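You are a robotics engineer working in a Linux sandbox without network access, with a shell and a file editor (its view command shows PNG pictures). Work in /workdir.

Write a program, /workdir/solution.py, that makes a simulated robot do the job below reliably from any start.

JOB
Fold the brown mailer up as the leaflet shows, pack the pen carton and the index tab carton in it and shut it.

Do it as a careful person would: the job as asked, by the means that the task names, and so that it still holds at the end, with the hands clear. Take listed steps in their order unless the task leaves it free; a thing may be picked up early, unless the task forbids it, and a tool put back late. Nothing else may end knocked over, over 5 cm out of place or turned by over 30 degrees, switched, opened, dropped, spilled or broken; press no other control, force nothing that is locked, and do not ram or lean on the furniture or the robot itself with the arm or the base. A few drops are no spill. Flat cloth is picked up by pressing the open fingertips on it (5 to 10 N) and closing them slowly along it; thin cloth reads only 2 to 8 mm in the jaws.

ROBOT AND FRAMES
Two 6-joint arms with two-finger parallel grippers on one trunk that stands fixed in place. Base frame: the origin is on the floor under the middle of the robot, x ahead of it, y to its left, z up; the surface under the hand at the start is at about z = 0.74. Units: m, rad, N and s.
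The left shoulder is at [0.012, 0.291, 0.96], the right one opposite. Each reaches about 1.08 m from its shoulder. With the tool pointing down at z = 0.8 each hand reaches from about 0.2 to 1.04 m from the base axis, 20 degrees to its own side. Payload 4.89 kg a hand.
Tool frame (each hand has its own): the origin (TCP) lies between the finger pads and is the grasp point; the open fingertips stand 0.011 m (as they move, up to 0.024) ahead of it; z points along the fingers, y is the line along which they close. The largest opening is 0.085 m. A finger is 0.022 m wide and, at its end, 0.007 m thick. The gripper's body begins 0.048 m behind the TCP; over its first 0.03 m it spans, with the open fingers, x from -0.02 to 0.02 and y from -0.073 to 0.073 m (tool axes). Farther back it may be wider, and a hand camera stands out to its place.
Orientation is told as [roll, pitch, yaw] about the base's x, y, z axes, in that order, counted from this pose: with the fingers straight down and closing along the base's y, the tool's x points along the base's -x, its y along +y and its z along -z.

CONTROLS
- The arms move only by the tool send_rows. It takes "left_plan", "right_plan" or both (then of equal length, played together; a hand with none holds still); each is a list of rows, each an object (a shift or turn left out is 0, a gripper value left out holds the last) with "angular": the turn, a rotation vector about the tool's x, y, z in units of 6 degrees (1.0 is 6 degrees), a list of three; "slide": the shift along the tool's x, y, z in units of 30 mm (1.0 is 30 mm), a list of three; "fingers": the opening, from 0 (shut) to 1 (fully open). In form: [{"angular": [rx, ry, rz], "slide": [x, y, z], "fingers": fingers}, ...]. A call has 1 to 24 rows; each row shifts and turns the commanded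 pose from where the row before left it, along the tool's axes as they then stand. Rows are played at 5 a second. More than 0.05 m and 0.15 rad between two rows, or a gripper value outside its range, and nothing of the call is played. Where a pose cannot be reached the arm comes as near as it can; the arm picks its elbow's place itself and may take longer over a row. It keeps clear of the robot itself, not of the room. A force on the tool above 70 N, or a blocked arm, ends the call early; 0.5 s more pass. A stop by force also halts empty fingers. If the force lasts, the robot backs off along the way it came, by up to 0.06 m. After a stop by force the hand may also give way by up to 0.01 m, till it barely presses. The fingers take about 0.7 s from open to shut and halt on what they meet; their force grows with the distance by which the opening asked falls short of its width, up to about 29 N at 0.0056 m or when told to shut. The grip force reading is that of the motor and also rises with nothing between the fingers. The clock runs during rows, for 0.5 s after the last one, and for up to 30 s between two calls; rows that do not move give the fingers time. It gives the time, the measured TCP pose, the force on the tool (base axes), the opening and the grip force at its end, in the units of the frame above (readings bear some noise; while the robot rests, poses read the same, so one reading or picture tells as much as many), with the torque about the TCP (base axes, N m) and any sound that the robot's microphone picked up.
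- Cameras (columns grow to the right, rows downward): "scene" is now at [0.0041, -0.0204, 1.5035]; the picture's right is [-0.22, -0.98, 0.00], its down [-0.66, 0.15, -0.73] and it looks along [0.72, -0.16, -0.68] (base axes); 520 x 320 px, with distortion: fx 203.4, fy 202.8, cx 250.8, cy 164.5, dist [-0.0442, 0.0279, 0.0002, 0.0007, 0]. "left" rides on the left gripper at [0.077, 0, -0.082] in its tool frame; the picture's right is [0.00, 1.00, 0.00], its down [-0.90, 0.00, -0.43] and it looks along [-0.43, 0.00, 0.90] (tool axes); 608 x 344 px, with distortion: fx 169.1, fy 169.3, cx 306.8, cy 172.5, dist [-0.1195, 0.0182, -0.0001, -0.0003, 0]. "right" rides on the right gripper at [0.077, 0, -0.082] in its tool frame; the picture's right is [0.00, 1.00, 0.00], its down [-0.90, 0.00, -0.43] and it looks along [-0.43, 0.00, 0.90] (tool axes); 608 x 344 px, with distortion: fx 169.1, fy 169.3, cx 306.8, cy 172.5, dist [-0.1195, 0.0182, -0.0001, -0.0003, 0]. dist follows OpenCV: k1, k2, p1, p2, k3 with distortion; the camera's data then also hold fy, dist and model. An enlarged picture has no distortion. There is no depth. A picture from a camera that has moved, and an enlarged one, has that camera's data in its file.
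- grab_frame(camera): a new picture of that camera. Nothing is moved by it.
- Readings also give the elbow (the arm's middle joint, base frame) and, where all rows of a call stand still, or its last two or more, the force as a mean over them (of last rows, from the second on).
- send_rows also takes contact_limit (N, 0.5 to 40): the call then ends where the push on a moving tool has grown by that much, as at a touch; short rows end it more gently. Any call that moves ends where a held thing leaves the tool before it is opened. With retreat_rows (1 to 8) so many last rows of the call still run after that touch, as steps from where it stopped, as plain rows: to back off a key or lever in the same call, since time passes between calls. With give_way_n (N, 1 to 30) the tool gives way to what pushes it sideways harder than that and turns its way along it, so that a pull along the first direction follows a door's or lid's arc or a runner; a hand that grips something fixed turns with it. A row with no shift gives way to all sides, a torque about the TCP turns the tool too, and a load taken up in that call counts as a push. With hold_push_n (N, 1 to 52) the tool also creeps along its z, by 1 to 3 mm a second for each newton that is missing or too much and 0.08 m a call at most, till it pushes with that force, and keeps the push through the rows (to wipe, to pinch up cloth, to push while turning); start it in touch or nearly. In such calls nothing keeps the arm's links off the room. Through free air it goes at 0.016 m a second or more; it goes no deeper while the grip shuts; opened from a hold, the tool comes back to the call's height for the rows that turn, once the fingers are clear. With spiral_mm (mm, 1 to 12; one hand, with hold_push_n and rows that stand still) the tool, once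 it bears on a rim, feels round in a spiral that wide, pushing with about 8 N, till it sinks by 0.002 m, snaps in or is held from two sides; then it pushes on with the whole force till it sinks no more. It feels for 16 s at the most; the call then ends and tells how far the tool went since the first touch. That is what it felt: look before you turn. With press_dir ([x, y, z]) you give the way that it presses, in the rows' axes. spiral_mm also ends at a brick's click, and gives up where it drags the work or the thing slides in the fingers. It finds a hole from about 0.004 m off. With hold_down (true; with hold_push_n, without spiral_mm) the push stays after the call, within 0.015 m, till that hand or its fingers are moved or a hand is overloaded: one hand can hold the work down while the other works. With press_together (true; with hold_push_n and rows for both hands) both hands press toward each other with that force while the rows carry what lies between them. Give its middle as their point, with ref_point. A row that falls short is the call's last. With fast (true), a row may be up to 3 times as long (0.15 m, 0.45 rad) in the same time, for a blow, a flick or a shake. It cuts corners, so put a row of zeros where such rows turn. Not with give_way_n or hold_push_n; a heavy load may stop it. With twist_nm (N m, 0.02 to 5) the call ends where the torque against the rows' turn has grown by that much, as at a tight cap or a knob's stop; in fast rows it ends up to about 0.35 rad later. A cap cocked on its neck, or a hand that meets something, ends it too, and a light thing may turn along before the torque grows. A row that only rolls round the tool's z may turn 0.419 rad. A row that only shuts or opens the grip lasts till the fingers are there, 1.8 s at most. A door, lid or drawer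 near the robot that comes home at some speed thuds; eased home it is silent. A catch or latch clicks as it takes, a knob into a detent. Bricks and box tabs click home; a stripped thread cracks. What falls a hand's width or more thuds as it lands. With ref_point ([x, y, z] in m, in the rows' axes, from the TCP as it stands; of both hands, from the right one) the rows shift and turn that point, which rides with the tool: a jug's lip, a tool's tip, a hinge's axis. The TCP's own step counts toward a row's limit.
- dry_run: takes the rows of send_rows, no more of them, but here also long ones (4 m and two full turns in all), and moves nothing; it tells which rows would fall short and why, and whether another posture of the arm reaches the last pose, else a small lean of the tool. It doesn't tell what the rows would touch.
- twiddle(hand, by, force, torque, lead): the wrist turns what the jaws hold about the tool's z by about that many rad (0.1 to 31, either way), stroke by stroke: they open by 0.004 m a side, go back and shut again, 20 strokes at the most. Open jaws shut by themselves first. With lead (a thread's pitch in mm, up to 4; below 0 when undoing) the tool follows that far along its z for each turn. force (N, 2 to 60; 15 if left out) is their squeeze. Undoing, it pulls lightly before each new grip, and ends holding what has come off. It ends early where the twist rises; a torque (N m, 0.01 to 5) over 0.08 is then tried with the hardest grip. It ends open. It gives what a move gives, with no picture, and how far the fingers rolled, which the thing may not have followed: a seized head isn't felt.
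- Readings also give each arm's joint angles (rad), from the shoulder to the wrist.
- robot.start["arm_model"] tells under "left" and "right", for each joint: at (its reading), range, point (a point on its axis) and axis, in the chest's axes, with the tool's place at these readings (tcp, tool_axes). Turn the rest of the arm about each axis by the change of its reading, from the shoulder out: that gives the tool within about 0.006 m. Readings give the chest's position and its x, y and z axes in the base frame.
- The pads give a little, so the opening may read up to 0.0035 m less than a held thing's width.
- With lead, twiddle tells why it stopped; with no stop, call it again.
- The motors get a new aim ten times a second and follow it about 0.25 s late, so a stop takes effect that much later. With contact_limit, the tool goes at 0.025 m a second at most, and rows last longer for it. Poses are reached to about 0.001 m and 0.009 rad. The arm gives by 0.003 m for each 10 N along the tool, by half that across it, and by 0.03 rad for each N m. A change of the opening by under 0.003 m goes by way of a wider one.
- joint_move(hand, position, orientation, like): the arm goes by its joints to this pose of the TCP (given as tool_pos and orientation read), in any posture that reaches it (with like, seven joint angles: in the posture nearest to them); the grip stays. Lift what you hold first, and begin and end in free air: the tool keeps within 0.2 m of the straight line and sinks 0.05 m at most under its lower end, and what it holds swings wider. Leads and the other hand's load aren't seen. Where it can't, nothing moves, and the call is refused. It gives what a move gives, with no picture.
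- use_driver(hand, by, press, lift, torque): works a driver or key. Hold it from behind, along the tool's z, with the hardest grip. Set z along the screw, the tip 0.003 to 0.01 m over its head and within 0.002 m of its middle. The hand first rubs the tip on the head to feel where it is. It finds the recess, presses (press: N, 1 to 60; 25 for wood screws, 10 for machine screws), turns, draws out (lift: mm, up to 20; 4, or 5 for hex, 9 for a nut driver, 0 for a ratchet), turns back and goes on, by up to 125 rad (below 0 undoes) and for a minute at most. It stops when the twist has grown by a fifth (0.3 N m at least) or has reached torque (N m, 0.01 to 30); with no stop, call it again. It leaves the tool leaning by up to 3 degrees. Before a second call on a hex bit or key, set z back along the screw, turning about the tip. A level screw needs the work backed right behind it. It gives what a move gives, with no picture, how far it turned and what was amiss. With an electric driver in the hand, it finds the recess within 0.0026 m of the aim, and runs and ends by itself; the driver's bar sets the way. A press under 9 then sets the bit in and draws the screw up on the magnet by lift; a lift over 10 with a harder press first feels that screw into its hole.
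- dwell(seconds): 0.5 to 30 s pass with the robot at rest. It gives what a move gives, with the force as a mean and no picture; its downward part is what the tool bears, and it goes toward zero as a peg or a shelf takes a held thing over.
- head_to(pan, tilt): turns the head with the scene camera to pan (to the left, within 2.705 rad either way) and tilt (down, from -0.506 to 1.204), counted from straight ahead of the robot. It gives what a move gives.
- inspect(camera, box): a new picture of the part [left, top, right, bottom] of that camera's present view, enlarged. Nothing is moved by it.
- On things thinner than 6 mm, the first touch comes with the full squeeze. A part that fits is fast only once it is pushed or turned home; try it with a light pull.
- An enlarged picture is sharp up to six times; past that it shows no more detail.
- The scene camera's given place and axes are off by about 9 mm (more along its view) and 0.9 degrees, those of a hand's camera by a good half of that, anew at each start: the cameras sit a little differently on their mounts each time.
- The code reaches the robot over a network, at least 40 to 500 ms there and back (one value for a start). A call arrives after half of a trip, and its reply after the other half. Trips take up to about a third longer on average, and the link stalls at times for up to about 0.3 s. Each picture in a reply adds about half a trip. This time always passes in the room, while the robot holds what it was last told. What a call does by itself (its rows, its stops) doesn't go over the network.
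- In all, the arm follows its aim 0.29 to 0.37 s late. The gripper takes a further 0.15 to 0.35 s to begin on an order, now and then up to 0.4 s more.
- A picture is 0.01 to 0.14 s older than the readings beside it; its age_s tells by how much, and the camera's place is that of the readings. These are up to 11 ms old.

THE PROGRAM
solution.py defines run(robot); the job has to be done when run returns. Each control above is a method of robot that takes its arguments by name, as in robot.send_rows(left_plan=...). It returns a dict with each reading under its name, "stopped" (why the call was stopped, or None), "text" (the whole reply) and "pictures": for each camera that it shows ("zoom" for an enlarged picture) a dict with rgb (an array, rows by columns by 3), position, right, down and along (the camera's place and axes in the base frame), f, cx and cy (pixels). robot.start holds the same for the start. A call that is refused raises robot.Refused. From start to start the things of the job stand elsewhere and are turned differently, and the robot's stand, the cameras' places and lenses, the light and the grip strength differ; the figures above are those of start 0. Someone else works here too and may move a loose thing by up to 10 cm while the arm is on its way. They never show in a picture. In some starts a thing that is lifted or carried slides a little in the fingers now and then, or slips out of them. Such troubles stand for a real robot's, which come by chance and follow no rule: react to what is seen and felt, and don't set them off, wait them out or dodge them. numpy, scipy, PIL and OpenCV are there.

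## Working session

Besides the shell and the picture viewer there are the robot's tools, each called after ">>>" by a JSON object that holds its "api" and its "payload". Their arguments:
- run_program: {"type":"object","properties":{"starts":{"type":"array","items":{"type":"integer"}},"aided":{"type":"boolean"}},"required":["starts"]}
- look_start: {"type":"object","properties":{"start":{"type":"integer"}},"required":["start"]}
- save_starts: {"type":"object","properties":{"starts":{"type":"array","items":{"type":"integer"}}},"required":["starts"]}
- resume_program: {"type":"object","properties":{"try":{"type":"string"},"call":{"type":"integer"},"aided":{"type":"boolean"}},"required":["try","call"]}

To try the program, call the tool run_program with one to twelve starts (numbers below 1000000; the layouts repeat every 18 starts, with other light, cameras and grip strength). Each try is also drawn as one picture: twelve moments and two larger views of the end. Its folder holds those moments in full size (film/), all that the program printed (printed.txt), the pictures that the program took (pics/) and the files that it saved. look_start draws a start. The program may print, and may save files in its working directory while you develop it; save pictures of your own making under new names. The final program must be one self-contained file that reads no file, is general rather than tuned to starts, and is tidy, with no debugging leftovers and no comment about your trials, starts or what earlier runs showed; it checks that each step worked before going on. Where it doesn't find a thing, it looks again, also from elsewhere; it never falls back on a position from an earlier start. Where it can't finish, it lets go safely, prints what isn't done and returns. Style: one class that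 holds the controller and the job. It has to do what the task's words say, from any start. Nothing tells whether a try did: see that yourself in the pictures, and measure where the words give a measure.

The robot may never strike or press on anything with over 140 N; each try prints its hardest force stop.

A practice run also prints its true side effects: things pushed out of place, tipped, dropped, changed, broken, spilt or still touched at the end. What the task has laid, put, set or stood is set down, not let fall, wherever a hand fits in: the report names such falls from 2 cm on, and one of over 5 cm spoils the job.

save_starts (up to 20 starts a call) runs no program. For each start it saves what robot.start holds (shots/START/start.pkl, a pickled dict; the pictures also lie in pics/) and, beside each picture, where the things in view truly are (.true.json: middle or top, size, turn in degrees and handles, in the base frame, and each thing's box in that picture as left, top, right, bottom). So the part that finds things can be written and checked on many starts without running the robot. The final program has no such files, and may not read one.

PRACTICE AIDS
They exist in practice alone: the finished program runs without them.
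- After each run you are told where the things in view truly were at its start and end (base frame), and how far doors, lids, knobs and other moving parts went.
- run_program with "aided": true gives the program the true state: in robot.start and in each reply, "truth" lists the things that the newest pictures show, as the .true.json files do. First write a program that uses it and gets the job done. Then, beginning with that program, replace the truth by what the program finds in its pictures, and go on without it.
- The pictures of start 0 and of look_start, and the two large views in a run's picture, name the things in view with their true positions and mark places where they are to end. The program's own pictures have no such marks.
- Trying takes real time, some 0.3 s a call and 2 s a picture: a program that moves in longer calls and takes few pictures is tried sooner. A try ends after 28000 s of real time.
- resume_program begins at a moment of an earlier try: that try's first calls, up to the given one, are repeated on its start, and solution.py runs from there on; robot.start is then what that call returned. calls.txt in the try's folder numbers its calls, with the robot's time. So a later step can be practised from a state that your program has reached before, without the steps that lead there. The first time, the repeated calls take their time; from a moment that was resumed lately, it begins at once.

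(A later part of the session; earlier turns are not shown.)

```bash
cd /workdir && cat src/d_job.py | head -400
```

```text
    # ------------------------------------------------------------------------ making room

    def room(self, *things):
        """The distance of each cell of the map from the clutter and from these things."""
        taken = [footprint(thing, self.state[thing]) for thing in things]
        return distances_to(np.any([self.clutter, *taken], axis=0))

    def station(self, step):
        inset, leeway, reach, yaw = STATIONS[step]
        x = self.edge + inset
        least_y = shoulder(LEFT)[1] - np.sqrt(reach ** 2 - (x - shoulder(LEFT)[0]) ** 2)
        return {"x": x, "y": max(self.right_end + leeway, least_y), "yaw": yaw}

    def next_shove(self, state):
        """The states through which to bring the flat mailer nearer to the table's edge.

        Also gives the fingertip's poses if that is a push on its rim, which turns it.
        """
        goal = self.station("pinching")
        turn = wrap(goal["yaw"] - state["yaw"])
        shift = np.array([goal["x"] - state["x"], goal["y"] - state["y"], 0])
        if abs(turn) > 14:
            shift, push = self.best_push(state, turn, balance_point(goal) + [40, 0, 0])
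            if not shift.any():
                return push
        elif abs(shift[0]) < 13 and -60 < shift[1] < 20:
            return [], None
        shift = shift * min(1, 120 / np.linalg.norm(shift))
        return [moved(state, share * shift) for share in np.linspace(0, 1, 5)], None

    def best_push(self, state, turn, target):
        """A push that turns the mailer safely, and the shift that the mailer needs before it."""
        room, choices = self.room(PENS, TABS), []
        places = table_grid(self.edge + np.array([110, 150, 190]), self.right_end + np.array([260, 320, 380]))
        for shift in [np.zeros(3), *(places.reshape(-1, 3) - balance_point(state))]:
            spare = 15 + 12 * shift.any()
            for contact, most in product(PUSH_SPOTS, (60, 30)):
                states, fingers = turning_push(moved(state, shift), contact, np.clip(turn, -most, most))
                tips = np.array([pose.tcp for pose in fingers])
                leeway = min(*[reach_to_spare(RIGHT, shifted(pose, 60 * UP)) for pose in fingers[::2]],
                             tips[:, 0].min() - self.edge, on_map(room, tips).min() - 25,
                             *[balance_point(step)[0] - self.edge - 60 for step in states[2::2]])
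                brushing = max(0, 10 - on_map(room, rims(MAILER, states[-1])[0]).min())
                cost = (50 * max(0, spare - leeway) + 25 * brushing - 4 * min(abs(turn), most)
                        + 80 * shift.any() + np.linalg.norm(shift) / 2
                        + np.linalg.norm(balance_point(states[-1]) - target))
                choices.append((cost, shift, (states, fingers)))
        return min(choices, key=lambda choice: choice[0])[1:]

    def clear_the_way(self):
        """Put the cartons aside where the mailer will pass over their places."""
        way = [self.state[MAILER]]
        while len(way) < 80 and (states := self.next_shove(way[-1])[0]):
            way += states
        way += [self.station(RIGHT) | {"yaw": yaw} for yaw in (-106, -95, -84)]
        swept = distances_to(np.any([footprint(MAILER, state) for state in way], axis=0)) < 12
        for carton in CARTON_SIZE:
            if np.any(swept & footprint(carton, self.state[carton])):
                parked = any(self.park(carton, swept) for _ in range(4))
                self.check(parked, f"the {carton} is still in the way")

    def free_spot(self, carton, taken, turns):
        """The nearest place for a carton that is clear of taken cells and handy to reach."""
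        other = TABS if carton == PENS else PENS
        taken = taken | footprint(other, self.state[other], 12) | (MAP_X < self.edge + 15)[:, None]
        spots = table_grid(MAP_X[::2], MAP_Y[MAP_Y > self.right_end + 490][::2]).reshape(-1, 3)
        cramped = np.maximum(0, 115 - on_map(self.room(), spots))
        far = np.maximum(0, np.linalg.norm((spots - shoulder(RIGHT))[:, :2], axis=1) - HANDY_REACH)
        cost = np.linalg.norm(spots - self.middle(carton), axis=1) + cramped ** 2 + far ** 2
        choices = []
        for turn in turns:
            yaw = self.state[carton]["yaw"] + turn
            rim = spots[:, None] + rims(carton, {"x": 0, "y": 0, "yaw": yaw})[0]
            near = np.maximum(0, 12 - on_map(distances_to(taken), rim)).sum(axis=1)
            best = np.argmin(cost + 5 * near)
            choices.append((cost[best] + 5 * near[best] + abs(turn) / 3, *spots[best, :2], yaw))
        return dict(zip(("x", "y", "yaw"), min(choices)[1:]))

    def bring_to_edge(self):
        """Slide the flat mailer till its front wall overhangs, where a hand can pinch it."""
        for _ in range(20):
            self.locate(MAILER)
            states, fingers = self.next_shove(self.state[MAILER])
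            if not states:
                return
            if fingers:
                self.move(RIGHT, *self.over(RIGHT, shifted(fingers[0], 12 * UP), 85),
                          *slowly(6, *fingers[:2]), *slowly(14, *fingers[2:]),
                          shifted(fingers[-1], 60 * UP))
                self.state[MAILER] = states[-1]
            else:
                self.drag(MAILER, balance_point(states[0]) + CARD * UP, states[-1])
        raise Setback("the mailer won't slide to the table's edge")

    def drag(self, thing, spot, goal):
        """Draw a thing toward a goal with a fingertip pressed on a spot; it slips a little."""
        shift = np.array([goal["x"], goal["y"], 0]) - self.middle(thing) * [1, 1, 0]
        heading = heading_of(spot - shoulder(RIGHT))
        for lean in (0, 12, 24, 36):
            start = tips_at(spot, leaning(heading, lean, heading), edge=np.sign(lean))
            if reach_to_spare(RIGHT, shifted(start, 50 * UP)) > 15:
                break
        end = shifted(start, 1.2 * shift - 2.5 * UP)
        self.move(RIGHT, *self.over(RIGHT, shifted(start, 10 * UP), 85),
                  *slowly(5, shifted(start, -2.5 * UP)), *slowly(12, end), shifted(end, 60 * UP))
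        self.state[thing] = moved(self.state[thing], 0.9 * shift)

    # ------------------------------------------------------------------------ the cartons

    def grasp_of(self, carton, across):
        """The best grasp of a carton's width, or `across` its length, and its leeway."""
        state, room = self.state[carton], self.room(*[MAILER] * ("back" in self.state[MAILER]))
        width = CARTON_SIZE[carton][not across]
        choices = []
        for roll in wrap(state["yaw"] + 90 * across + np.array([0, 180])):
            pose = tips_at(np.array([state["x"], state["y"], TABLE + GRASP_HEIGHT]),
                           leaning(0, 0, roll), width)._replace(gap=min(FULL_GAP, width + 18))
            body = pose.tcp + np.array([[0, 50, 0], [0, -50, 0], [75, 0, 0]]) @ pose.axes.T
            leeway = min(on_map(room, body).min() - 30, 155 - abs(roll), 25 - abs(roll - 25) / 20,
                         reach_to_spare(RIGHT, shifted(pose, 80 * UP)) - 10)
            choices.append((pose, leeway))
        return max(choices, key=lambda choice: choice[1])

    def pick(self, carton, across):
        """Take a carton from the table in the right hand, without lifting it yet."""
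        for _ in range(10):
            grasp, leeway = self.grasp_of(carton, across)
            if leeway < 0:
                self.locate(carton)
                goal = self.free_spot(carton, footprint(MAILER, self.state[MAILER]), [0])
                self.drag(carton, self.middle(carton) + UP * CARTON_HEIGHT / 2, goal)
                self.locate(carton)
                continue
            self.move(RIGHT, *self.over(RIGHT, shifted(grasp, 45 * UP), 90))
            if self.locate(carton) > 12:
                continue
            grasp, _ = self.grasp_of(carton, across)
            self.move(RIGHT, shifted(grasp, 18 * UP))
            if self.move(RIGHT, *slowly(5, grasp), wary=True, contact_limit=8):
                if abs(self.grip(RIGHT, 0) - CARTON_SIZE[carton][not across]) < 5:
                    return
                self.grip(RIGHT, grasp.gap)
            self.move(RIGHT, shifted(grasp, 45 * UP))
            self.locate(carton)
        raise Setback(f"the {carton} can't be picked up")

    def park(self, carton, taken):
        self.pick(carton, across=False)
        held, goal = self.aim[RIGHT], self.free_spot(carton, taken, range(-90, 90, 30))
        roll = lean_and_roll(held.axes)[2] + goal["yaw"] - self.state[carton]["yaw"]
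        down = Pose(np.array([goal["x"], goal["y"], held.tcp[2] + 0.5]),
                    leaning(0, 0, 25 + wrap(roll - 25, 180)), 0)
        way = self.over(RIGHT, shifted(down, 10 * UP), held.tcp[2] - TABLE + 30)
        if self.move(RIGHT, *slowly(30, *way), wary=True):
            self.move(RIGHT, *slowly(4, down), wary=True, contact_limit=5)
            self.state[carton] = goal
        self.grip(RIGHT, CARTON_SIZE[carton][1] + 18)
        self.move(RIGHT, self.drawn_back(RIGHT, 60))
        self.locate(carton)
        return np.linalg.norm((self.middle(carton) - down.tcp)[:2]) < 20

    def pack(self, carton):
        """Lay the pen carton along the back wall, or the index tab carton in front of it."""
        across = carton == TABS
        if across:
            down = self.tips((0, -23, CARD + GRASP_HEIGHT), -UP, FRONT, CARTON_SIZE[TABS][0])
        else:
            # Only when leaning forward does the gripper fit between the front wall and the lid.
            down = self.tips((0, 16, 21), (0, sin(14), -cos(14)), (1, 0, 0), CARTON_SIZE[PENS][1])
        down = down._replace(gap=0)
        above = shifted(down, -80 * down.axes[:, 2])
        beside = shifted(above, self.direction(-240, 0, 0))
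        self.move(RIGHT, *self.over(RIGHT, beside._replace(gap=FULL_GAP, axes=self.aim[RIGHT].axes), 120))
        self.locate(carton)
        self.pick(carton, across)
        lifted = self.drawn_back(RIGHT, 80)
        carried = self.move(RIGHT, *slowly(30, lifted, beside, above), wary=True)
        self.check(carried, f"the {carton} was lost")
        self.look(MAILER, LID_DOUBT)
        self.move(RIGHT, *slowly(10, down), wary=True, contact_limit=6)
        self.grip(RIGHT, CARTON_SIZE[carton][not across] + 5)
        self.move(RIGHT, *slowly(15, self.drawn_back(RIGHT, 90)))
        if carton == PENS:
            self.look(MAILER, LID_DOUBT)
            self.push_pens_back()
        x, y, _ = self.spot(0, -21 if across else 29, 0)
        self.state[carton] = {"x": x, "y": y, "z": CARD, "yaw": self.state[MAILER]["yaw"]}
        self.look(MAILER, LID_DOUBT)
        self.look(carton)

    def push_pens_back(self):
        def finger(y, z):
            return self.tips((0, y, z), -UP, FRONT, edge=-1)

        self.move(RIGHT, finger(-20, 90), *slowly(25, finger(-20, 9)),
                  *slowly(5, finger(7, 9), finger(-3, 9)), finger(-20, 100)._replace(gap=0))

    # ------------------------------------------------------------------------ poses at the mailer

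    def direction(self, *local):
        return turned(UP * self.state[MAILER]["yaw"]) @ local

    def spot(self, *local):
        return self.middle(MAILER) - UP * CARD / 2 + self.direction(*local)

    def tips(self, point, along, camera, gap=0, **which):
        """A pose given in the mailer's frame: see `tips_at` and `tool_axes`."""
        axes = tool_axes(self.direction(*along), self.direction(*camera))
        return tips_at(self.spot(*point), axes, gap, **which)

    def tips_on(self, name, point, along, camera, gap=0, folds=None, **which):
        """A pose given in a panel's frame, as it would lie with some other folds."""
        origin, axes = frames(MAILER, self.state[MAILER] | (folds or {}))[name]
        return tips_at(origin + axes @ point, axes @ tool_axes(along, camera), gap, **which)

    def from_side(self, side, x, y, z, tilt=45, lean=0, gap=0, **which):
        """A pose of a hand that tilts in from its side and leans back from the front."""
        along = (-side * sin(tilt) * cos(lean), sin(lean), -cos(tilt) * cos(lean))
        return self.tips((side * x, y, z), along, FRONT, gap, **which)

    def carry(self, side, goal):
        """Slide the mailer over the table with the hand that holds it."""
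        held, start = self.aim[side], self.spot(0, 0, 0)
        shift = np.array([goal["x"], goal["y"], TABLE]) - start
        turn = wrap(goal["yaw"] - self.state[MAILER]["yaw"])
        count = int(max(abs(turn) / 6, np.linalg.norm(shift) / 20)) + 1
        way = []
        for share in np.arange(1, count + 1) / count:
            swing = turned(UP * turn * share)
            way.append(Pose(start + share * shift + swing @ (held.tcp - start), swing @ held.axes, 0))
        self.move(side, *way)
        self.state[MAILER] |= goal

    # ------------------------------------------------------------------------ front and back wall

    def pinch(self, fold=0, gap=0, back=0):
        """The pose of the left hand that has the front wall, at a fold, between its jaws."""
        return self.tips_on("front", (-40, -26, 0), (sin(36), cos(36), 0), (1, 0, 0), gap,
                            {"front": fold}, back=back)

    def take_front_wall(self):
        for _ in range(3):
            self.move(LEFT, self.pinch(gap=36, back=60))
            if self.locate(MAILER, LID_DOUBT if "back" in self.state[MAILER] else None) > 15:
                continue
            self.move(LEFT, *slowly(20, self.pinch(gap=36, back=1)))
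            self.move(LEFT, self.pinch(gap=36))
            if 1.5 < self.grip(LEFT, 0) < 5:
                self.move(LEFT, self.pinch())
                return
            self.grip(LEFT, 36)
        raise Setback("the front wall can't be pinched")

    def lid_finger(self, x, y, z, tilt=56, lean=0, roll=0.2):
        along = (-sin(tilt), -cos(tilt) * sin(lean), -cos(tilt) * cos(lean))
        return self.tips((x, y, z), along, (-1, roll, 0), edge=1)

    def behind_back_wall(self, folds, style=None):
        """The right finger lifts the tuck flap first, then slides down behind the back wall."""
        poses = []
        for fold in folds:
            x, out, off, *posture = (np.interp(style or fold, *table) for table in [
                ([70, 110], [60, 30]), ([10, 50, 70, 110], [194, 184, 184, 50]),
                ([0, 60, 70], [11, 10, 8]), ([50, 80, 110], [56, 30, 20]),
                ([50, 80, 110, 135], [0, 30, 15, 0]), ([20, 50], [0.2, 0])])
            poses.append(self.lid_finger(x, 54 + out * cos(fold) + off * sin(fold),
                                         1.5 + out * sin(fold) - off * cos(fold), *posture))
        return slowly(25, *poses)

    def slip_finger_under_lid(self):
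        """Tip the flat mailer up by its front wall, so that the right finger gets under it."""
        self.move_both({LEFT: [shifted(self.pinch(gap=36, back=60), [-30, 50, 200])],
                        RIGHT: self.over(RIGHT, self.lid_finger(120, 200, 130), 100)})
        self.take_front_wall()
        self.carry(LEFT, self.station(RIGHT))
        self.look(MAILER)
        self.move_both({LEFT: [shifted(self.pinch(-9), 15 * UP)],
                        RIGHT: [self.lid_finger(105, 248, 100), self.lid_finger(100, 248, 24)]})
        self.move(RIGHT, *slowly(20, self.lid_finger(60, 248, 23)))
        self.move(LEFT, *[shifted(self.pinch(-fold), (2 * fold - 2) * UP) for fold in (6, 4, 2)])
        self.grip(LEFT, 36)
        self.move(LEFT, self.pinch(gap=36, back=55))

    def raise_back_wall(self):
        """Card springs back by some 60 degrees, so the wall is pressed far past the upright."""
        def holder(y, z):
            return self.tips((-10, y, z), (0, sin(76), -cos(76)), FRONT, 44, edge=1)

        self.slip_finger_under_lid()
        self.move(LEFT, shifted(self.aim[LEFT], 50 * UP), holder(-100, 40), holder(-17, 12),
                  *slowly(4, holder(-17, -7)))
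        self.check(self.force(LEFT) > 6, "the left hand doesn't bear on the base")
        self.move(RIGHT, *self.behind_back_wall(range(12, 133, 6)))
        self.move(RIGHT, *self.behind_back_wall(range(135, 154, 3)))
        self.wait(15)
        way = self.behind_back_wall((145, 135, 125)) + self.behind_back_wall((115, 105, 97), 110)
        self.move(RIGHT, *way, shifted(way[-1], self.direction(0, 45, 5)),
                  shifted(way[-1], self.direction(140, 60, 40)))
        self.move_both({LEFT: [holder(-17, 15), holder(-150, 45), shifted(self.pinch(gap=36, back=60), 45 * UP)],
                        RIGHT: [self.from_side(RIGHT, 190, 90, 70)]})
        self.state[MAILER] |= {"back": 86, "lid": 0}
        self.locate(MAILER, {"back": 12, "lid": 5})
        self.check(not self.looks_rather({"back": 0, "lid": 0}), "the back wall doesn't stand")

    def raise_front_wall(self):
        """Crease the front wall, as far as the lid leaves room, and keep holding it upright."""
        self.take_front_wall()
        self.move(LEFT, *[self.pinch(fold) for fold in range(8, 105, 8)])
        self.wait(8)
        self.move(LEFT, self.pinch(96), self.pinch(89))
        self.state[MAILER]["front"] = 88
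        self.check(self.measured(LEFT).gap > 1.5, "the front wall has slipped from the jaws")
        self.look(MAILER, LID_DOUBT | {"front": 3}, span=0)

    # ------------------------------------------------------------------------ the side walls

    def fold_ear(self, side, wall):
        lean, way = self.state[MAILER][wall], 1 if wall == "back" else -1

        def finger(fold, radius=30, off=0):
            off += 1.5 + 4.6 * sin(fold) + 11 * abs(cos(fold))
            inward = radius * sin(fold) - off * cos(fold)
            return self.from_side(side, 90 + radius * cos(fold) + off * sin(fold),
                                  way * (53.9 + 17 * cos(lean) - inward * sin(lean)),
                                  1.5 + 17 * sin(lean) + inward * cos(lean),
                                  lean=np.clip(fold / 15, 0, 8) * (wall == "back"))

        self.move(side, finger(-25, 85, 8), finger(-30, 44, 6), finger(-15, 36),
                  *[finger(fold) for fold in np.linspace(0, 157, 12)])
        self.wait(2)
        self.move(side, *[finger(fold) for fold in (135, 115, 95, 75)],
                  self.from_side(side, 170, way * 15, 30))
        self.state[MAILER][side, wall + " ear"] = 83

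    def right_back_wall(self):
        """Nudge the back wall upright; when it leans, its ear stands too high for the side wall."""
        way = [self.from_side(RIGHT, x, y, 32, tilt=55, lean=-8)
               for x, y in [(185, 95), (72, 92), (72, 80), (72, 65), (72, 92), (185, 95)]]
        self.move(RIGHT, *way[:3], *slowly(5, way[3]), *way[4:], self.from_side(RIGHT, 200, -15, 40))
        self.state[MAILER]["back"] = 88

    def roll_side_wall(self, side):
        """Raise the side flap and roll it over the ears, with its two halves between the jaws."""
        def inner_pad(x, z, tilt, y=0, lean=10, gap=44):
            return self.from_side(side, x, y, z, tilt, lean, gap, pad=side)

        def under(x, z):
            return self.tips((side * x, -25, z), (-side * sin(52), 0, -cos(52)), UP, edge=1)

        def rising(fold):
            return inner_pad(93 + 112 * cos(fold) + 9 * sin(fold),
                             1.5 + 112 * sin(fold) - 9 * cos(fold),
                             np.interp(fold, [20, 90], [54, 35]), np.interp(fold, [30, 70], [-25, 0]),
                             gap=np.interp(fold, [30, 60], [0, 44]))

        def tipping(fold):
            radius = np.interp(fold, [0, 90], [48, 31])
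            return inner_pad(91 - radius * sin(fold) + 8 * cos(fold),
                             64 + radius * cos(fold) + 1.5 * sin(fold),
                             np.interp(fold, [0, 90], [35, 25]))

        self.move(side, under(236, 30), under(236, -6), *slowly(15, under(210, -6), under(203, 15)))
        self.move(side, *[rising(fold) for fold in range(30, 91, 10)])
        self.move(side, *slowly(10, *[tipping(fold) for fold in range(15, 91, 15)]))
        self.move(side, *slowly(7, inner_pad(58, 55, 20), inner_pad(57, 45, 15), inner_pad(56, 35, 8),
                                inner_pad(56, 26, 4), inner_pad(67.5, 28, 0, 28, 40)))

    def clamp(self, side, z, gap):
        """The pose of a hand astride a side wall."""
        return self.from_side(side, WALL_X, 28, z, 0, 40, gap)

    def press_side_wall_home(self, side):
        """Squeeze the double wall and bear on its top till both its tabs click into the base."""
        self.clicks = 0
        self.move(side, *[self.clamp(side, 22, 9)] * 5)
        self.move(side, *slowly(2, self.clamp(side, 15, 9)))
        self.grip(side, 0)
        for z in (9, 3, *range(-1, -40, -3)):
            if self.clicks < 2 and self.force(side) < 57:
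                self.move(side, *slowly(2, self.clamp(side, z, 0)))
        if self.clicks < 2:
            self.wait(5)
        top = self.measured(side).tcp[2] - self.aim[side].tcp[2]
        self.move(side, *slowly(6, shifted(self.aim[side], (top + 0.5) * UP)))
        return self.clicks >= 2

    def fold_side(self, side):
        for wall in ("back", "front"):
            self.fold_ear(side, wall)
        if side == RIGHT:
            self.right_back_wall()
        self.look(MAILER, LID_DOUBT, span=0)
        self.roll_side_wall(side)
        self.check(self.press_side_wall_home(side), f"the {NAME[side]} wall hasn't clicked home")
        self.state[MAILER] |= locked_side(side)

    def let_go(self, side):
        """Open a hand that holds a wall and take it to where it watches from its side."""
        self.grip(side, 34)
        self.move(side, self.drawn_back(side, 80), self.from_side(side, 200, 0, 130))
```

```bash
cd /workdir && sed -n 401,560p src/d_job.py; cat src/z_dev.py
```

```text
    def fold_sides(self):
        """Each side is turned to the table's edge, so that a finger gets under its flap."""
        self.fold_side(RIGHT)
        self.let_go(LEFT)
        self.carry(RIGHT, self.station(LEFT))
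        self.look(MAILER, LID_DOUBT | {"front": 3})
        self.fold_side(LEFT)
        self.let_go(LEFT)
        self.carry(RIGHT, self.station("packing"))
        self.let_go(RIGHT)
        self.locate(MAILER, LID_DOUBT)

    def pack_cartons(self):
        self.move_both({LEFT: [ASIDE], RIGHT: [self.tips((0, -30, 110), -UP, FRONT, FULL_GAP)]})
        self.pack(PENS)
        self.pack(TABS)

    # ------------------------------------------------------------------------ the lid

    def at_wing(self, side, out, ahead, gap=0, up=55):
        """A pose with the front pad `ahead` of the lid, and `out` beyond a wing's hinge."""
        return self.tips_on("lid", (side * (82.5 + out), up, ahead - gap / 2),
                            (-side * sin(50), -cos(50), 0), (0, 1, 0), gap, edge=1)

    def crease_wing(self, side):
        """Sweep a wing forward and squeeze it flat on the lid; the hand then holds the lid."""
        self.move(side, self.at_wing(side, 75, -30), self.at_wing(side, 34, -30),
                  *slowly(15, *[self.at_wing(side, *sweep(fold, 34)) for fold in range(0, 106, 15)]))
        self.move(side, self.at_wing(side, 32, 20), *[self.at_wing(side, 34, 29, 44)] * 3)
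        self.move(side, *slowly(8, self.at_wing(side, -20, 29, 44)))
        for out, ahead, gap in (-28, 22, 30), (-34, 12, 14), (-36, 1.5, 0):
            self.move(side, *slowly(4, self.at_wing(side, out, ahead, gap)) * 3)
        self.check(5 < self.measured(side).gap < 11, f"the {NAME[side]} wing isn't folded")
        self.state[MAILER][side, "wing"] = 172

    def release_wing(self, side):
        self.move(side, *slowly(3, self.at_wing(side, -30, 38, 56)) * 2)
        self.move(side, *slowly(15, self.at_wing(side, 30, 38, 56)), self.at_wing(side, 60, 38, 56))
        self.state[MAILER][side, "wing"] = 98

    def square_wing(self, side):
        """Set a wing upright on the lid, so that it passes between the wall and the cartons."""
        def astride(back, gap):
            return self.tips_on("lid", (side * 82.8, 58, 38), (0, -sin(35), -cos(35)), FRONT,
                                gap, back=back)

        self.move(side, shifted(astride(70, 44), self.direction(side * 70, 0, 0)), astride(50, 44),
                  *slowly(15, astride(0, 44)))
        self.grip(side, 5)
        self.grip(side, 44)
        self.move(side, astride(70, 44))
        self.state[MAILER][side, "wing"] = 91

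    def crease_tuck(self):
        def finger(out, ahead, x=45):
            return self.tips_on("lid", (-x, 104.7 + out, ahead), (sin(48), -cos(48), 0),
                                (1, 0, 0), edge=-1)

        self.move(LEFT, self.at_wing(LEFT, 60, -10, up=110), finger(50, -30, 140), finger(30, -30),
                  *slowly(15, *[finger(*sweep(fold, 36)) for fold in range(0, 136, 15)]))
        self.wait(2)
        self.move(LEFT, *[finger(*sweep(fold, 36)) for fold in (110, 80, 50)], finger(70, 20),
                  finger(70, 60, 160))
        self.state[MAILER]["tuck"] = 70

    def hold_down(self):
        def on_wall(z):
            return self.tips((-89, -10, WALL_HEIGHT + z), (sin(15), 0, -cos(15)), (-1, 0, 0), 50,
                             edge=-1)

        self.move(LEFT, shifted(on_wall(50), self.direction(-40, -60, 0)), on_wall(8),
                  *slowly(4, on_wall(-5.5)))
        self.check(self.force(LEFT) > 7, "the left hand doesn't bear on the wall")

    def fold_lid(self):
        watching = self.from_side(RIGHT, 200, 0, 130)
        self.move(RIGHT, *self.over(RIGHT, watching, 130))
        self.move(LEFT, self.from_side(LEFT, 200, 0, 130))
        self.locate(MAILER, LID_DOUBT)
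        self.move(LEFT, shifted(self.clamp(LEFT, 90, 34), self.direction(0, -45, 0)),
                  *slowly(20, self.clamp(LEFT, 36, 34)))
        self.check(7 < self.grip(LEFT, 0) < 12, "the left wall isn't in the jaws")
        self.carry(LEFT, self.station("closing"))
        self.move(RIGHT, self.from_side(RIGHT, 200, 0, 130))
        self.look(MAILER, LID_DOUBT)
        self.crease_wing(RIGHT)
        self.let_go(LEFT)
        self.look(MAILER, LID_DOUBT, span=0)
        self.crease_wing(LEFT)
        self.release_wing(LEFT)
        self.crease_tuck()
        self.square_wing(LEFT)
        self.look(MAILER, LID_DOUBT | {"tuck": 15}, span=0)
        self.hold_down()
        self.release_wing(RIGHT)
        self.look(MAILER, LID_DOUBT | {"tuck": 5}, span=0)
        self.square_wing(RIGHT)

    def shut_lid(self):
        """Lead the lid down with its corner between the jaws, which bends the tuck flap in."""
        gap, lean, tilt = 38, 10, 42
        along = np.array([-sin(tilt), sin(lean) * cos(tilt), -cos(lean) * cos(tilt)])
        closing = np.array([0, cos(lean), sin(lean)])
        resting = self.state[MAILER]["back"] + self.state[MAILER]["lid"]

        def on_lid(slope, out, off=0):
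            wall = np.interp(slope, [resting, 150], [self.state[MAILER]["back"], 88])
            point = np.array([0, 53.9 + 60.8 * cos(wall) + out * cos(slope) + (1.5 + off) * sin(slope),
                              1.5 + 60.8 * sin(wall) + out * sin(slope) - (1.5 + off) * cos(slope)])
            return self.tips(point - closing * gap / 2, along, np.cross(closing, along), gap,
                             edge=-1)

        def on_corner(slope):
            tuck = np.interp(slope, [resting, 110, 150, 160], [120, 106, 104, 101])
            short = gap * sin(slope + tuck - lean) / -sin(tuck)
            return on_lid(slope, 104.7 + 1.5 * sin(tuck / 2) / cos(tuck / 2) - short)

        start = shifted(on_corner(resting - 4), 60 * UP)
        self.move(RIGHT, shifted(start, self.direction(150, -60, 0)), start,
                  *slowly(12, on_corner(resting - 4)))
        self.move(RIGHT, *slowly(10, *[on_corner(slope) for slope in np.linspace(resting, 160, 11)]))
        self.move(RIGHT, *slowly(6, *[on_lid(slope, 91) for slope in (165, 172, 176, 180, 184)]))
        self.move(RIGHT, on_lid(170, 88, 60), self.from_side(RIGHT, 200, 0, 130, gap=FULL_GAP))
        self.move(LEFT, self.drawn_back(LEFT, 60), self.from_side(LEFT, 200, 0, 130, gap=FULL_GAP))
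        self.state[MAILER] |= {"back": 90, "lid": 90, "tuck": 90}
        self.wait(3)
        self.locate(MAILER, {"lid": 10, "tuck": 10})
        self.check(self.state[MAILER]["lid"] > 85, "the lid doesn't stay down")

    # ------------------------------------------------------------------------ the whole job

    def make_room(self):
        self.move(LEFT, ASIDE)
        self.clear_the_way()
        self.bring_to_edge()

    def steps(self):
        return [("finding the things", self.survey),
                ("bringing the mailer to the table's edge", self.make_room),
                ("folding the back wall", self.raise_back_wall),
                ("folding the front wall", self.raise_front_wall),
                ("folding the side walls", self.fold_sides),
                ("packing the cartons", self.pack_cartons),
                ("folding the lid's flaps", self.fold_lid),
                ("shutting the lid", self.shut_lid)]

    def run(self):
        steps = self.steps()
        try:
            while steps:
                steps[0][1]()
                steps.pop(0)
        except (Setback, self.robot.Refused) as trouble:
            print(f"Stopped: {trouble}. Not done: {', '.join(name for name, _ in steps)}.")


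def run(robot):
    MailerJob(robot).run()


# DEV ------------------------------------------------------------------------------------
import builtins, pickle, base64, zlib, sys, traceback, time
_log = open('log.txt', 'w')
def log(*a): builtins.print(*a, file=_log, flush=True)
TN = {'front': 'front wall', 'back': 'back wall', 'lid': 'lid', 'tuck': 'tuck flap'}
for _s in NAME:
    for _k, _n in (('front ear',) * 2, ('back ear',) * 2, ('wing', 'lid wing'), ('outer', 'outer wall'), ('top', 'wall top'), ('inner', 'inner wall')):
        TN[_s, _k] = NAME[_s] + ' ' + _n
class Spy:
    def __init__(s, r):
        s.r = r; s.n = CALL0; s.Refused = r.Refused; s.T = {}; s.now = {}; s.start = dict(r.start); s.note(r.start)
        if 'scene' not in s.start.get('pictures', {}): s.start['pictures'] = s.grab_frame(camera='scene')['pictures']
    def note(s, r):
        for t in r.get('truth', []): s.T[t['name']] = s.now[t['name']] = t
        return r
    def __getattr__(s, k):
        def f(**kw):
            s.n += 1
            if k == 'send_rows': s.now = {}
            return s.note(getattr(s.r, k)(**kw))
        return f
def where():
    fs = [f for f in traceback.extract_stack()[:-2] if f.name not in ('move', 'move_both', 'grip', 'look', 'locate', 'recognise', 'send', 'f', '<genexpr>')]
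    return '%s:%d' % (fs[-1].name, fs[-1].lineno)
_fit = fit; FITS = []
def fit(*a):
    r = _fit(*a); FITS.append(r); return r
class Dev(MailerJob):
    shown = {}
    def true_state(s, thing):
        N = s.robot.now
        if thing != MAILER:
            t = N.get(thing)
            return t and {'x': t['centre'][0] * 1e3, 'y': t['centre'][1] * 1e3, 'z': t['centre'][2] * 1e3 - 749, 'yaw': t['yaw'], 'tilt': t['tilt']}
        m = N.get('brown mailer')
        if not m: return None
        A = [0j]; B = [complex(*m['centre'][:2])]
        for k, p in (('back wall', 53.9j), ('front wall', -53.9j), ('left outer wall', -93.1), ('right outer wall', 93.1)):
            if 'brown mailer ' + k in N: A.append(p); B.append(complex(*N['brown mailer ' + k]['pivot'][:2]))
        A = np.array(A); B = np.array(B) * 1e3
        yaw = np.angle(((B - B.mean()) * (A - A.mean()).conj()).sum() + 3500 * np.exp(1j * np.radians(m['yaw'])))
        o = B.mean() - np.exp(1j * yaw) * A.mean()
        return {'x': o.real, 'y': o.imag, 'yaw': np.degrees(yaw), 'tilt': m['tilt']} | {k: s.robot.T['brown mailer ' + n]['now'] for k, n in TN.items() if 'brown mailer ' + n in s.robot.T}
    def changes(s):
        o = []
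        for k, t in s.robot.T.items():
            if 'now' in t and k.startswith('brown') and abs(t['now'] - s.shown.get(k, 0)) > 1.5:
                s.shown[k] = t['now']; o.append(''.join(w[0] for w in k.split()[2:]) + '=%.0f' % t['now'])
        return ' '.join(o)
    def send(s, rows, **k):
        super().send(rows, **k); n = s.robot.n; w = where(); o = []
        for h in NAME:
            if h in rows or s.force(h) > 4:
                o.append('%s%s F%.0f w%.0f' % (NAME[h][0].upper(), ' e' + ','.join('%.0f' % v for v in e) if np.linalg.norm(e := s.measured(h).tcp - s.aim[h].tcp) > 2.5 else '', s.force(h), s.measured(h).gap))
        if w.split(':')[0] in SNAP:
            for c in SNAP[w.split(':')[0]]:
                if c == 'zoom':
                    u = project(s.overview, s.middle(MAILER) + 60 * UP); s.robot.inspect(camera='scene', box=[int(v) for v in (u[0] - 50, u[1] - 31, u[0] + 50, u[1] + 31)])
                else: s.robot.grab_frame(camera=NAME[list(rows)[0] * c] if c in NAME else c)
        log('[%d %.0fs]' % (n, s.reply['time_s']), w, *o, s.changes(), *[l[:200] for l in s.reply['text'].split('\n') if 'joints allow' not in l and not l.startswith(('left_', 'right_', 'time_s', 'chest', 'head '))], (s.reply['stopped'] or '')[:70])
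    def recognise(s, thing, views, folds=None, span=130):
        FITS.clear(); g = s.state[thing]; ok = super().recognise(thing, views, folds, span)
        pickle.dump(dict(thing=thing, guess=g, folds=folds, span=span, truth=s.true_state(thing), mounts=s.mounts, tint=s.card_tint, where=where(), n=s.robot.n, state=s.state), open('look%03d.pkl' % s.robot.n, 'wb'))
        s.report(thing, folds, ok); return ok
    def report(s, thing, folds=None, ok=True):
        st = s.state[thing]; t = s.true_state(thing)
        log('  SEE[%d]' % s.robot.n, where(), thing[:3], 'ok' if ok else 'NO', *['%d/%d' % (len(f.matched), len(f.expected)) for f in FITS], '(%.0f,%.0f,%.0f)' % (st['x'], st['y'], st['yaw']),
            'err %.1f %.1f %.1f' % (st['x'] - t['x'], st['y'] - t['y'], wrap(st['yaw'] - t['yaw'], 360 if thing == MAILER else 180)) + (' tilt%d' % t['tilt'] if t['tilt'] else '') if t else '',
            *['%s=%.0f%s' % (k if isinstance(k, str) else k[1], st.get(k, 0), '(%.0f)' % t[k] if t and k in t else '') for k in folds or ()], '|', s.changes())
    KEEP = ('aim', 'card_tint', 'mounts', 'state', 'edge', 'clutter', 'right_end')
    def mark(s, name):
        d = {k: getattr(s, k) for k in s.KEEP}; d['aim'] = {h: tuple(p) for h, p in s.aim.items()}; d['n'] = s.robot.n
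        pickle.dump(d, open('mark_%s.pkl' % name, 'wb')); log('MARK', name, 'call', s.robot.n, 'real %.0f' % (time.time() - T0))
    def steps(s):
        S = super().steps(); names = [f.__name__ for _, f in S]
        if RESUME:
            d = pickle.loads(zlib.decompress(base64.b64decode(RESUME[1])))
            for k in s.KEEP: setattr(s, k, d[k])
            s.aim = {h: Pose(*p) for h, p in s.aim.items()}
        def w(f):
            def g():
                s.mark(f.__name__)
                try: f()
                except Exception: log(traceback.format_exc()[-(150 if 'Setback' in traceback.format_exc() else 700):]); s.views(s.middle(MAILER) + 50 * UP, 300); log(s.changes()); raise
                if f.__name__ == 'survey': s.report(MAILER); log('edge', s.edge)
                if f.__name__ == LAST: s.mark((names + ['end'])[names.index(LAST) + 1])
            return g
        return [(n, w(f)) for n, f in S[names.index(RESUME[0]) if RESUME else 0:names.index(LAST) + 1 if LAST else None]]
def run(robot):
    global T0; T0 = time.time()
    Dev(Spy(robot)).run(); log('END real %.0f' % (time.time() - T0))
```

```bash
cd /workdir && cat src/b_vision.py; cat my/L; ls runs | tail -8; ls runs/040_start15
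```

```text
# ---------------------------------------------------------------------------- the things
#
# A thing is a tree of flat panels. Its state is a dict of its "x", "y" and "yaw" on the
# table and of the fold of each panel. A panel's frame has its origin on its hinge, and its
# axes are those of the mailer as long as that lies flat.

Panel = namedtuple("Panel", "parent hinge corners rim outward thickness")
MAILER, PENS, TABS = "mailer", "pen carton", "index tab carton"
CARTON_SIZE = {PENS: (150, 45), TABS: (80, 50)}
CARTON_HEIGHT, GRASP_HEIGHT = 18, 7
CARD = 3
WALL_X, WALL_HEIGHT = 89.5, 64.2


def panel(parent, hinge, outline, thickness=CARD):
    outline = np.array(outline, np.float32)
    if cv2.contourArea(outline, oriented=True) < 0:
        outline = outline[::-1]
    outline = np.pad(outline, [(0, 0), (0, 1)])
    corners = np.vstack([np.linspace(a, b, int(np.linalg.norm(b - a) / 9) + 1, endpoint=False)
                         for a, b in zip(outline, np.roll(outline, -1, axis=0))])
    pieces = np.roll(corners, -1, axis=0) - corners
    long = np.linalg.norm(pieces, axis=1) > 5
    return Panel(parent, np.array([*hinge, 0.0]), corners, (corners + pieces / 2)[long],
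                 unit(np.cross(pieces, UP))[long], thickness)


def mirrored(*right_half):
    return [*right_half, *[(-x, y) for x, y in reversed(right_half)]]


def mailer_panels():
    panels = {
        "base": panel(None, (0, 0), mirrored((93.1, -53.9), (93.1, 53.9))),
        "front": panel("base", (0, -53.9), mirrored((6, -51), (11, -61.2), (90, -61.2), (90, 0))),
        "back": panel("base", (0, 53.9), mirrored((90, 0), (90, 60.8))),
        "lid": panel("back", (0, 60.8), mirrored((82, 0), (82, 104.7))),
        "tuck": panel("lid", (0, 104.7), mirrored((77, 0), (77, 35), (71, 48), (57, 54.6))),
    }
    ear = np.array([(0, 4), (50, 4.6), (50, 42.6), (25.7, 56.6), (0, 58)])
    wing = [(0, 2.8), (12.5, 6.8), (24.5, 13.8), (38.5, 27.3), (51.2, 46.3), (51.2, 79.6), (0, 97.3)]
    inner = mirrored((51.2, 0), (48.1, 59.3), (37, 59.3), (36, 62), (21, 62), (20, 59.3))
    for side in NAME:
        for name, parent, hinge, outline in [
            ("front ear", "front", 90, ear * [1, -1]),
            ("back ear", "back", 90, ear),
            ("wing", "lid", 82.5, wing),
            ("outer", "base", 93.1, np.fliplr(mirrored((55.5, 0), (55.5, 61.2)))),
            ("top", (side, "outer"), 61.2, np.fliplr(mirrored((53, 0), (53, 6.8)))),
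            ("inner", (side, "top"), 6.8, np.fliplr(inner)),
        ]:
            panels[side, name] = panel(parent, (side * hinge, 0), np.multiply(outline, [side, 1]))
    return panels


PANELS = {MAILER: mailer_panels()} | {
    carton: {"base": panel(None, (0, 0), mirrored((x / 2, -y / 2), (x / 2, y / 2)), CARTON_HEIGHT)}
    for carton, (x, y) in CARTON_SIZE.items()}


def frames(thing, state):
    """The origin and the axes of each panel of a thing."""
    result = {}
    for name, part in PANELS[thing].items():
        if part.parent is None:
            origin = [state["x"], state["y"], TABLE + part.thickness / 2 + state.get("z", 0)]
            axes = turned(UP * state["yaw"]) @ turned([state.get("roll", 0), state.get("pitch", 0), 0])
            result[name] = np.array(origin), axes
        else:
            origin, axes = result[part.parent]
            fold = turned(unit(np.cross(part.hinge, UP)) * state.get(name, 0))
            result[name] = origin + axes @ part.hinge, axes @ fold
    return result


def rims(thing, state):
    """Points on all panels' rims, with the way outward and the way to a face at each."""
    result = []
    for name, (origin, axes) in frames(thing, state).items():
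        part = PANELS[thing][name]
        to_face = np.tile(axes[:, 2] * part.thickness / 2, (len(part.rim), 1))
        result.append([origin + part.rim @ axes.T, part.outward @ axes.T, to_face])
    return np.concatenate(result, axis=1)


def moved(state, shift):
    return state | {"x": state["x"] + shift[0], "y": state["y"] + shift[1]}


def locked_side(side):
    return {(side, "front ear"): 90, (side, "back ear"): 90,
            (side, "outer"): 90, (side, "top"): 81, (side, "inner"): 99}


TRAY = {"front": 88, "back": 84} | locked_side(LEFT) | locked_side(RIGHT)


def sweep(fold, radius):
    """Where the middle of the shut fingertips is, out from a hinge and ahead, to fold a flap."""
    off = (CARD / 2 + PAD_DEPTH * np.sign(cos(fold))) * np.sqrt(abs(cos(fold)))
    return radius * cos(fold) + CARD / 2 * sin(fold), radius * sin(fold) - off


# How the flat mailer slides: its centre of mass, the radius at which the table's friction
# acts, and spots on its rim (X, Y, direction) at which a push turns it to the left.
BALANCE = np.array([0.0, 50.0, 0.0])
FRICTION_RADIUS = 125
PUSH_SPOTS = [(190, -49.7, 90), (-190, 49.7, -90), (77, 241, 180), (-140, -82, 0)]


def balance_point(state):
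    return [state["x"], state["y"], TABLE] + turned(UP * state["yaw"]) @ BALANCE


def turning_push(state, contact, turn):
    """The flat mailer's states while a push turns it, and the poses of the pushing finger."""
    mirror = np.array([np.sign(turn), 1, 1])
    spot, push = mirror * [*contact[:2], 0], mirror * [cos(contact[2]), sin(contact[2]), 0]
    pivot = BALANCE + np.cross(UP, push) * FRICTION_RADIUS ** 2 / np.cross(spot - BALANCE, push)[2]
    fixed = [state["x"], state["y"], TABLE] + turned(UP * state["yaw"]) @ pivot
    roll = wrap(state["yaw"] + turn / 2 + heading_of(push) + 90, 180) - turn / 2

    def finger(angle, off=0):
        point = fixed + turned(UP * (state["yaw"] + angle)) @ (spot - (PAD_DEPTH + off) * push - pivot)
        return tips_at(point, leaning(0, 0, roll + angle))

    angles, states = np.linspace(0, turn, 9), []
    for yaw in state["yaw"] + angles:
        x, y, _ = fixed - turned(UP * yaw) @ pivot
        states.append({"x": x, "y": y, "yaw": yaw})
    return states, [finger(0, 9), *map(finger, angles), finger(turn, 8)]


# ---------------------------------------------------------------------------- seeing
#
# Things are found by laying their outlines on the edges of their colours in the pictures.

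View = namedtuple("View", "camera place axes focal centre distortion tint")
MOUNT_DOUBT = {"left": [5] * 3 + [0.6] * 3, "right": [5] * 3 + [0.6] * 3,
               "scene": [10, 10, 20] + [1] * 3}
PLACE_DOUBT = {"x": 10, "y": 10, "yaw": 5}
LID_DOUBT = {"back": 10, "lid": 3}
ANYWHERE = {"x": WORK_AREA[0], "y": WORK_AREA[1], "yaw": 0}
CARD_OVER_TABLE = np.array([0.096, 0.096, -0.2])


def view_of(camera, picture):
    """A picture's tint is the log of its red over green, of green over blue, and of green."""
    red, green, blue = cv2.split(np.log(2 + cv2.GaussianBlur(
        np.float32(picture["rgb"]), (0, 0), 0.6)))
    left, _, right = np.linalg.svd([picture[key] for key in ("right", "down", "along")])
    return View(camera, 1000 * np.array(picture["position"]), (left @ right).T,
                np.array([picture["f"], picture.get("fy", picture["f"])]),
                np.array([picture["cx"], picture["cy"]]) - 0.5, picture.get("dist", [0] * 5),
                np.dstack([red - green, green - blue, green]))


def remounted(view, state):
    """A view with its camera shifted and turned on its mount as a state says."""
    error = np.array([state.get((view.camera, i), 0) for i in range(6)])
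    return view._replace(place=view.place + view.axes @ error[:3],
                         axes=view.axes @ turned(error[3:]))


def project(view, points):
    local = (points - view.place) @ view.axes
    x, y = np.moveaxis(local[..., :2] / np.maximum(local[..., 2:], 5), -1, 0)
    k1, k2, p1, p2, _ = view.distortion
    r = np.minimum(x * x + y * y, 7)
    gain = 1 + k1 * r + k2 * r * r + 2 * p1 * y + 2 * p2 * x
    return np.stack([x * gain + p2 * r, y * gain + p1 * r], -1) * view.focal + view.centre


def sample(image, pixels, beyond=0.0):
    """Values of an image at a two-dimensional array of pixels."""
    pixels = np.float32(np.clip(pixels, -9, 9999))
    return cv2.remap(image, pixels, None, cv2.INTER_LINEAR, borderValue=(beyond,) * 3)


def likeness(thing, view):
    """+1 where a view has the colour of a thing, -1 where not, 0 where it is too dark."""
    red, yellow, light = cv2.split(view.tint)
    if thing == MAILER:
        card = np.minimum((red + 0.055) / 0.04, (0.25 - red) / 0.05)
        return np.clip(card, -1, 1) * np.clip(5 * (light + 1.5), 0, 1)
    if thing == PENS:
        tests = (-0.65 - red - yellow) / 0.25, (light - yellow + 1.2) / 0.2
    else:
        tests = (red + yellow - 0.3) / 0.2, (red - 0.08) / 0.06, yellow / 0.1, (light + 1.5) / 0.2
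    value = np.clip(np.min(tests, axis=0), -1, 1)
    printed = np.zeros(value.shape, np.uint8)
    for blob in cv2.findContours(np.uint8(value > 0), cv2.RETR_EXTERNAL, cv2.CHAIN_APPROX_NONE)[0]:
        cv2.fillPoly(printed, [cv2.convexHull(blob)], 1)
    value[cv2.erode(printed, None) > 0] = 1
    return value


def silhouette(thing, state, view):
    mask = np.zeros(view.tint.shape[:2], np.float32)
    for name, (origin, axes) in frames(thing, state).items():
        part = PANELS[thing][name]
        for z in np.linspace(-0.5, 0.5, part.thickness // CARD + 2) * part.thickness:
            pixels = project(view, origin + (part.corners + z * UP) @ axes.T)
            cv2.fillPoly(mask, [np.int32(8 * np.clip(pixels, -4e3, 4e3))], 1, shift=3)
    return mask


def scan(thing, state, views, span, turns):
    """The state within `span` of a guess, and turned by one of `turns`, that fits best."""
    step = 12 if thing == MAILER else 9
    steps = np.arange(-(span // step), span // step + 1) * step
    shifts = grid(steps, steps).reshape(-1, 1, 3)
    middle = np.array([state["x"], state["y"], 0])
    points, outward, _ = rims(thing, state)[:, ::3 if thing == MAILER else 1]
    scores = np.zeros((len(turns), len(shifts)))
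    for view in views:
        field = likeness(thing, view)
        beside = project(view, points + step * outward)
        free = sample(silhouette(thing, state, view), beside[None])[0] == 0
        for score, turn in zip(scores, turns if free.any() else []):
            for way in (1, -1):
                probes = (points - way * step * outward - middle)[free] @ turned(UP * turn).T
                score += way * sample(field, project(view, middle + shifts + probes)).sum(1)
    turn, shift = np.unravel_index(scores.argmax(), scores.shape)
    x, y, _ = middle + shifts[shift, 0]
    return state | {"x": x, "y": y, "yaw": state["yaw"] + turns[turn]}


Edges = namedtuple("Edges", "index face pixels across expected")


def find_edges(thing, state, view, field, reach):
    """Where a view shows the outline, up to `reach` (in pixels, or in mm if those are more)."""
    points, outward, to_face = rims(thing, state)
    pixels = project(view, points)
    normal = unit(project(view, points + unit(np.cross(outward, to_face))) - pixels)[:, ::-1] * [1, -1]
    normal *= np.sign(np.sum((project(view, points + outward) - pixels) * normal, 1))[:, None]
    face = np.sign(np.sum((project(view, points + to_face) - pixels) * normal, 1))[:, None]
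    pixels = project(view, points + face * to_face)
    normal *= np.maximum(1, view.focal[0] / np.linalg.norm(points - view.place, axis=1))[:, None]

    def along(image, offsets, beyond=0.0):
        return sample(image, pixels[:, None] + offsets[..., None] * normal[:, None], beyond)

    expected = along(silhouette(thing, state, view), np.array([2.5, 5]), 1.0).max(1) < 0.1
    offsets = np.arange(-reach - 3, reach + 3.1, 0.5)
    kernel = np.sign(np.arange(6, -7, -1))[None] / 12
    contrast = cv2.filter2D(along(field, offsets), -1, kernel)[:, 6:-6]
    best = np.argmax(contrast - 0.02 * np.abs(offsets[6:-6]), axis=1)
    found = expected & (contrast[np.arange(len(best)), best] > 0.55)
    shift = offsets[6:-6][best, None]
    for _ in range(2):
        shift = shift + along(field, shift + np.array([-0.5, 0, 0.5])).mean(1, keepdims=True)
    across = normal / np.maximum(np.sum(normal ** 2, axis=1, keepdims=True), 1)
    return Edges(np.flatnonzero(found), face[found], (pixels + shift * normal)[found],
                 across[found], np.flatnonzero(expected))


Fit = namedtuple("Fit", "state doubt matched expected")


def fit(thing, state, views, doubt):
    """Refine those values of a state that `doubt` names, with how far off each may be."""
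    names, scales = list(doubt), np.array(list(doubt.values()), float)
    start = np.array([state.get(name, 0) for name in names], float)
    fields = [likeness(thing, view) for view in views]

    def state_at(change):
        return state | dict(zip(names, start + scales * change))

    def misses(change, edges):
        now = state_at(change)
        points, _, to_face = rims(thing, now)
        return np.concatenate([
            np.sum((project(remounted(view, now), points[e.index] + e.face * to_face[e.index])
                    - e.pixels) * e.across, axis=1) for view, e in zip(views, edges)])

    change, nudges = np.zeros(len(names)), np.eye(len(names))
    for reach in (14, 14, 10, 7, 5, 3, 3):
        now = state_at(change)
        edges = [find_edges(thing, now, remounted(view, now), field, reach)
                 for view, field in zip(views, fields)]
        miss = misses(change, edges)
        slope = np.array([misses(change + nudge / 100, edges) - miss for nudge in nudges]) * 100
        for _ in range(4):
            weighted = slope / (1 + (miss / (0.4 * reach)) ** 2) ** 2
            firmness = weighted @ slope.T + nudges
            step = -np.linalg.solve(firmness, weighted @ miss + change)
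            change, miss = change + step, miss + step @ slope
    left = scales * np.sqrt(np.diag(np.linalg.inv(firmness)))
    matched = np.concatenate([e.index for e in edges])[np.abs(miss) < 1.8]
    return Fit(state_at(change), dict(zip(names, left)), matched,
               np.concatenate([e.expected for e in edges]))


def table_grid(xs, ys):
    return grid(xs, ys) + TABLE * UP


def tint_at(view, points):
    """The tints that a view shows at points, where it shows them and they aren't dark."""
    tints = sample(view.tint, project(view, points), np.nan).reshape(-1, 3)
    tints = tints[~np.isnan(tints[:, 0])]
    return tints[tints[:, 2] > np.percentile(tints[:, 2], 80) - 0.7]


def front_edge(view):
    """The x of the table's edge, in a view from above the table."""
    xs = np.arange(450, 800.0)
    tint = sample(view.tint, project(view, table_grid(xs, np.arange(-560, 120, 4))), np.nan)
    rise = np.clip(np.nan_to_num(tint[8:] - tint[:-8]) @ [0, 4, 1], 0, 1.5).mean(axis=1)
    return xs[4:-4][rise > 0.9 * rise.max()].mean()


MAP_X, MAP_Y = np.arange(400, 1300, 5), np.arange(-900, 400, 5)


def bare_table(view):
    tint = sample(view.tint, project(view, table_grid(MAP_X, MAP_Y)), -9.0)
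    return np.all(abs(tint + CARD_OVER_TABLE) < [0.06, 0.075, 0.8], axis=-1)


def footprint(thing, state, margin=0):
    cells = np.zeros((len(MAP_X), len(MAP_Y)), np.uint8)
    for name, (origin, axes) in frames(thing, state).items():
        x, y, _ = (origin + PANELS[thing][name].corners @ axes.T).T
        cv2.fillPoly(cells, [np.int32(np.c_[y - MAP_Y[0], x - MAP_X[0]] / 5 + 0.5)], 1)
    return distances_to(cells) <= margin


def distances_to(cells):
    return 5 * cv2.distanceTransform(np.uint8(cells == 0), cv2.DIST_L2, 5)


def on_map(values, points):
    cells = (np.atleast_2d(points)[..., 1::-1] - [MAP_Y[0], MAP_X[0]]) / 5
    return sample(values, cells.reshape(-1, cells.shape[-2], 2)).reshape(cells.shape[:-1])


#!/bin/bash
# L run from to
sed -n "/${2:-.}/,/${3:-END real}/p" /workdir/runs/$1/log.txt | sed 's/\(left\|right\) joints allow[^]]*\]//g; s/ \+/ /g' | cut -c1-${W:-150}
039_start11
039_start12
039_start13
039_start5
040_start11
040_start15
040_start4
040_start8
calls.txt
film
film.png
log.txt
look015.pkl
look020.pkl
look026.pkl
look031.pkl
look036.pkl
look042.pkl
look051.pkl
look067.pkl
look072.pkl
look077.pkl
look082.pkl
mark_make_room.pkl
mark_raise_back_wall.pkl
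mark_survey.pkl
pics
printed.txt
solution.py
```

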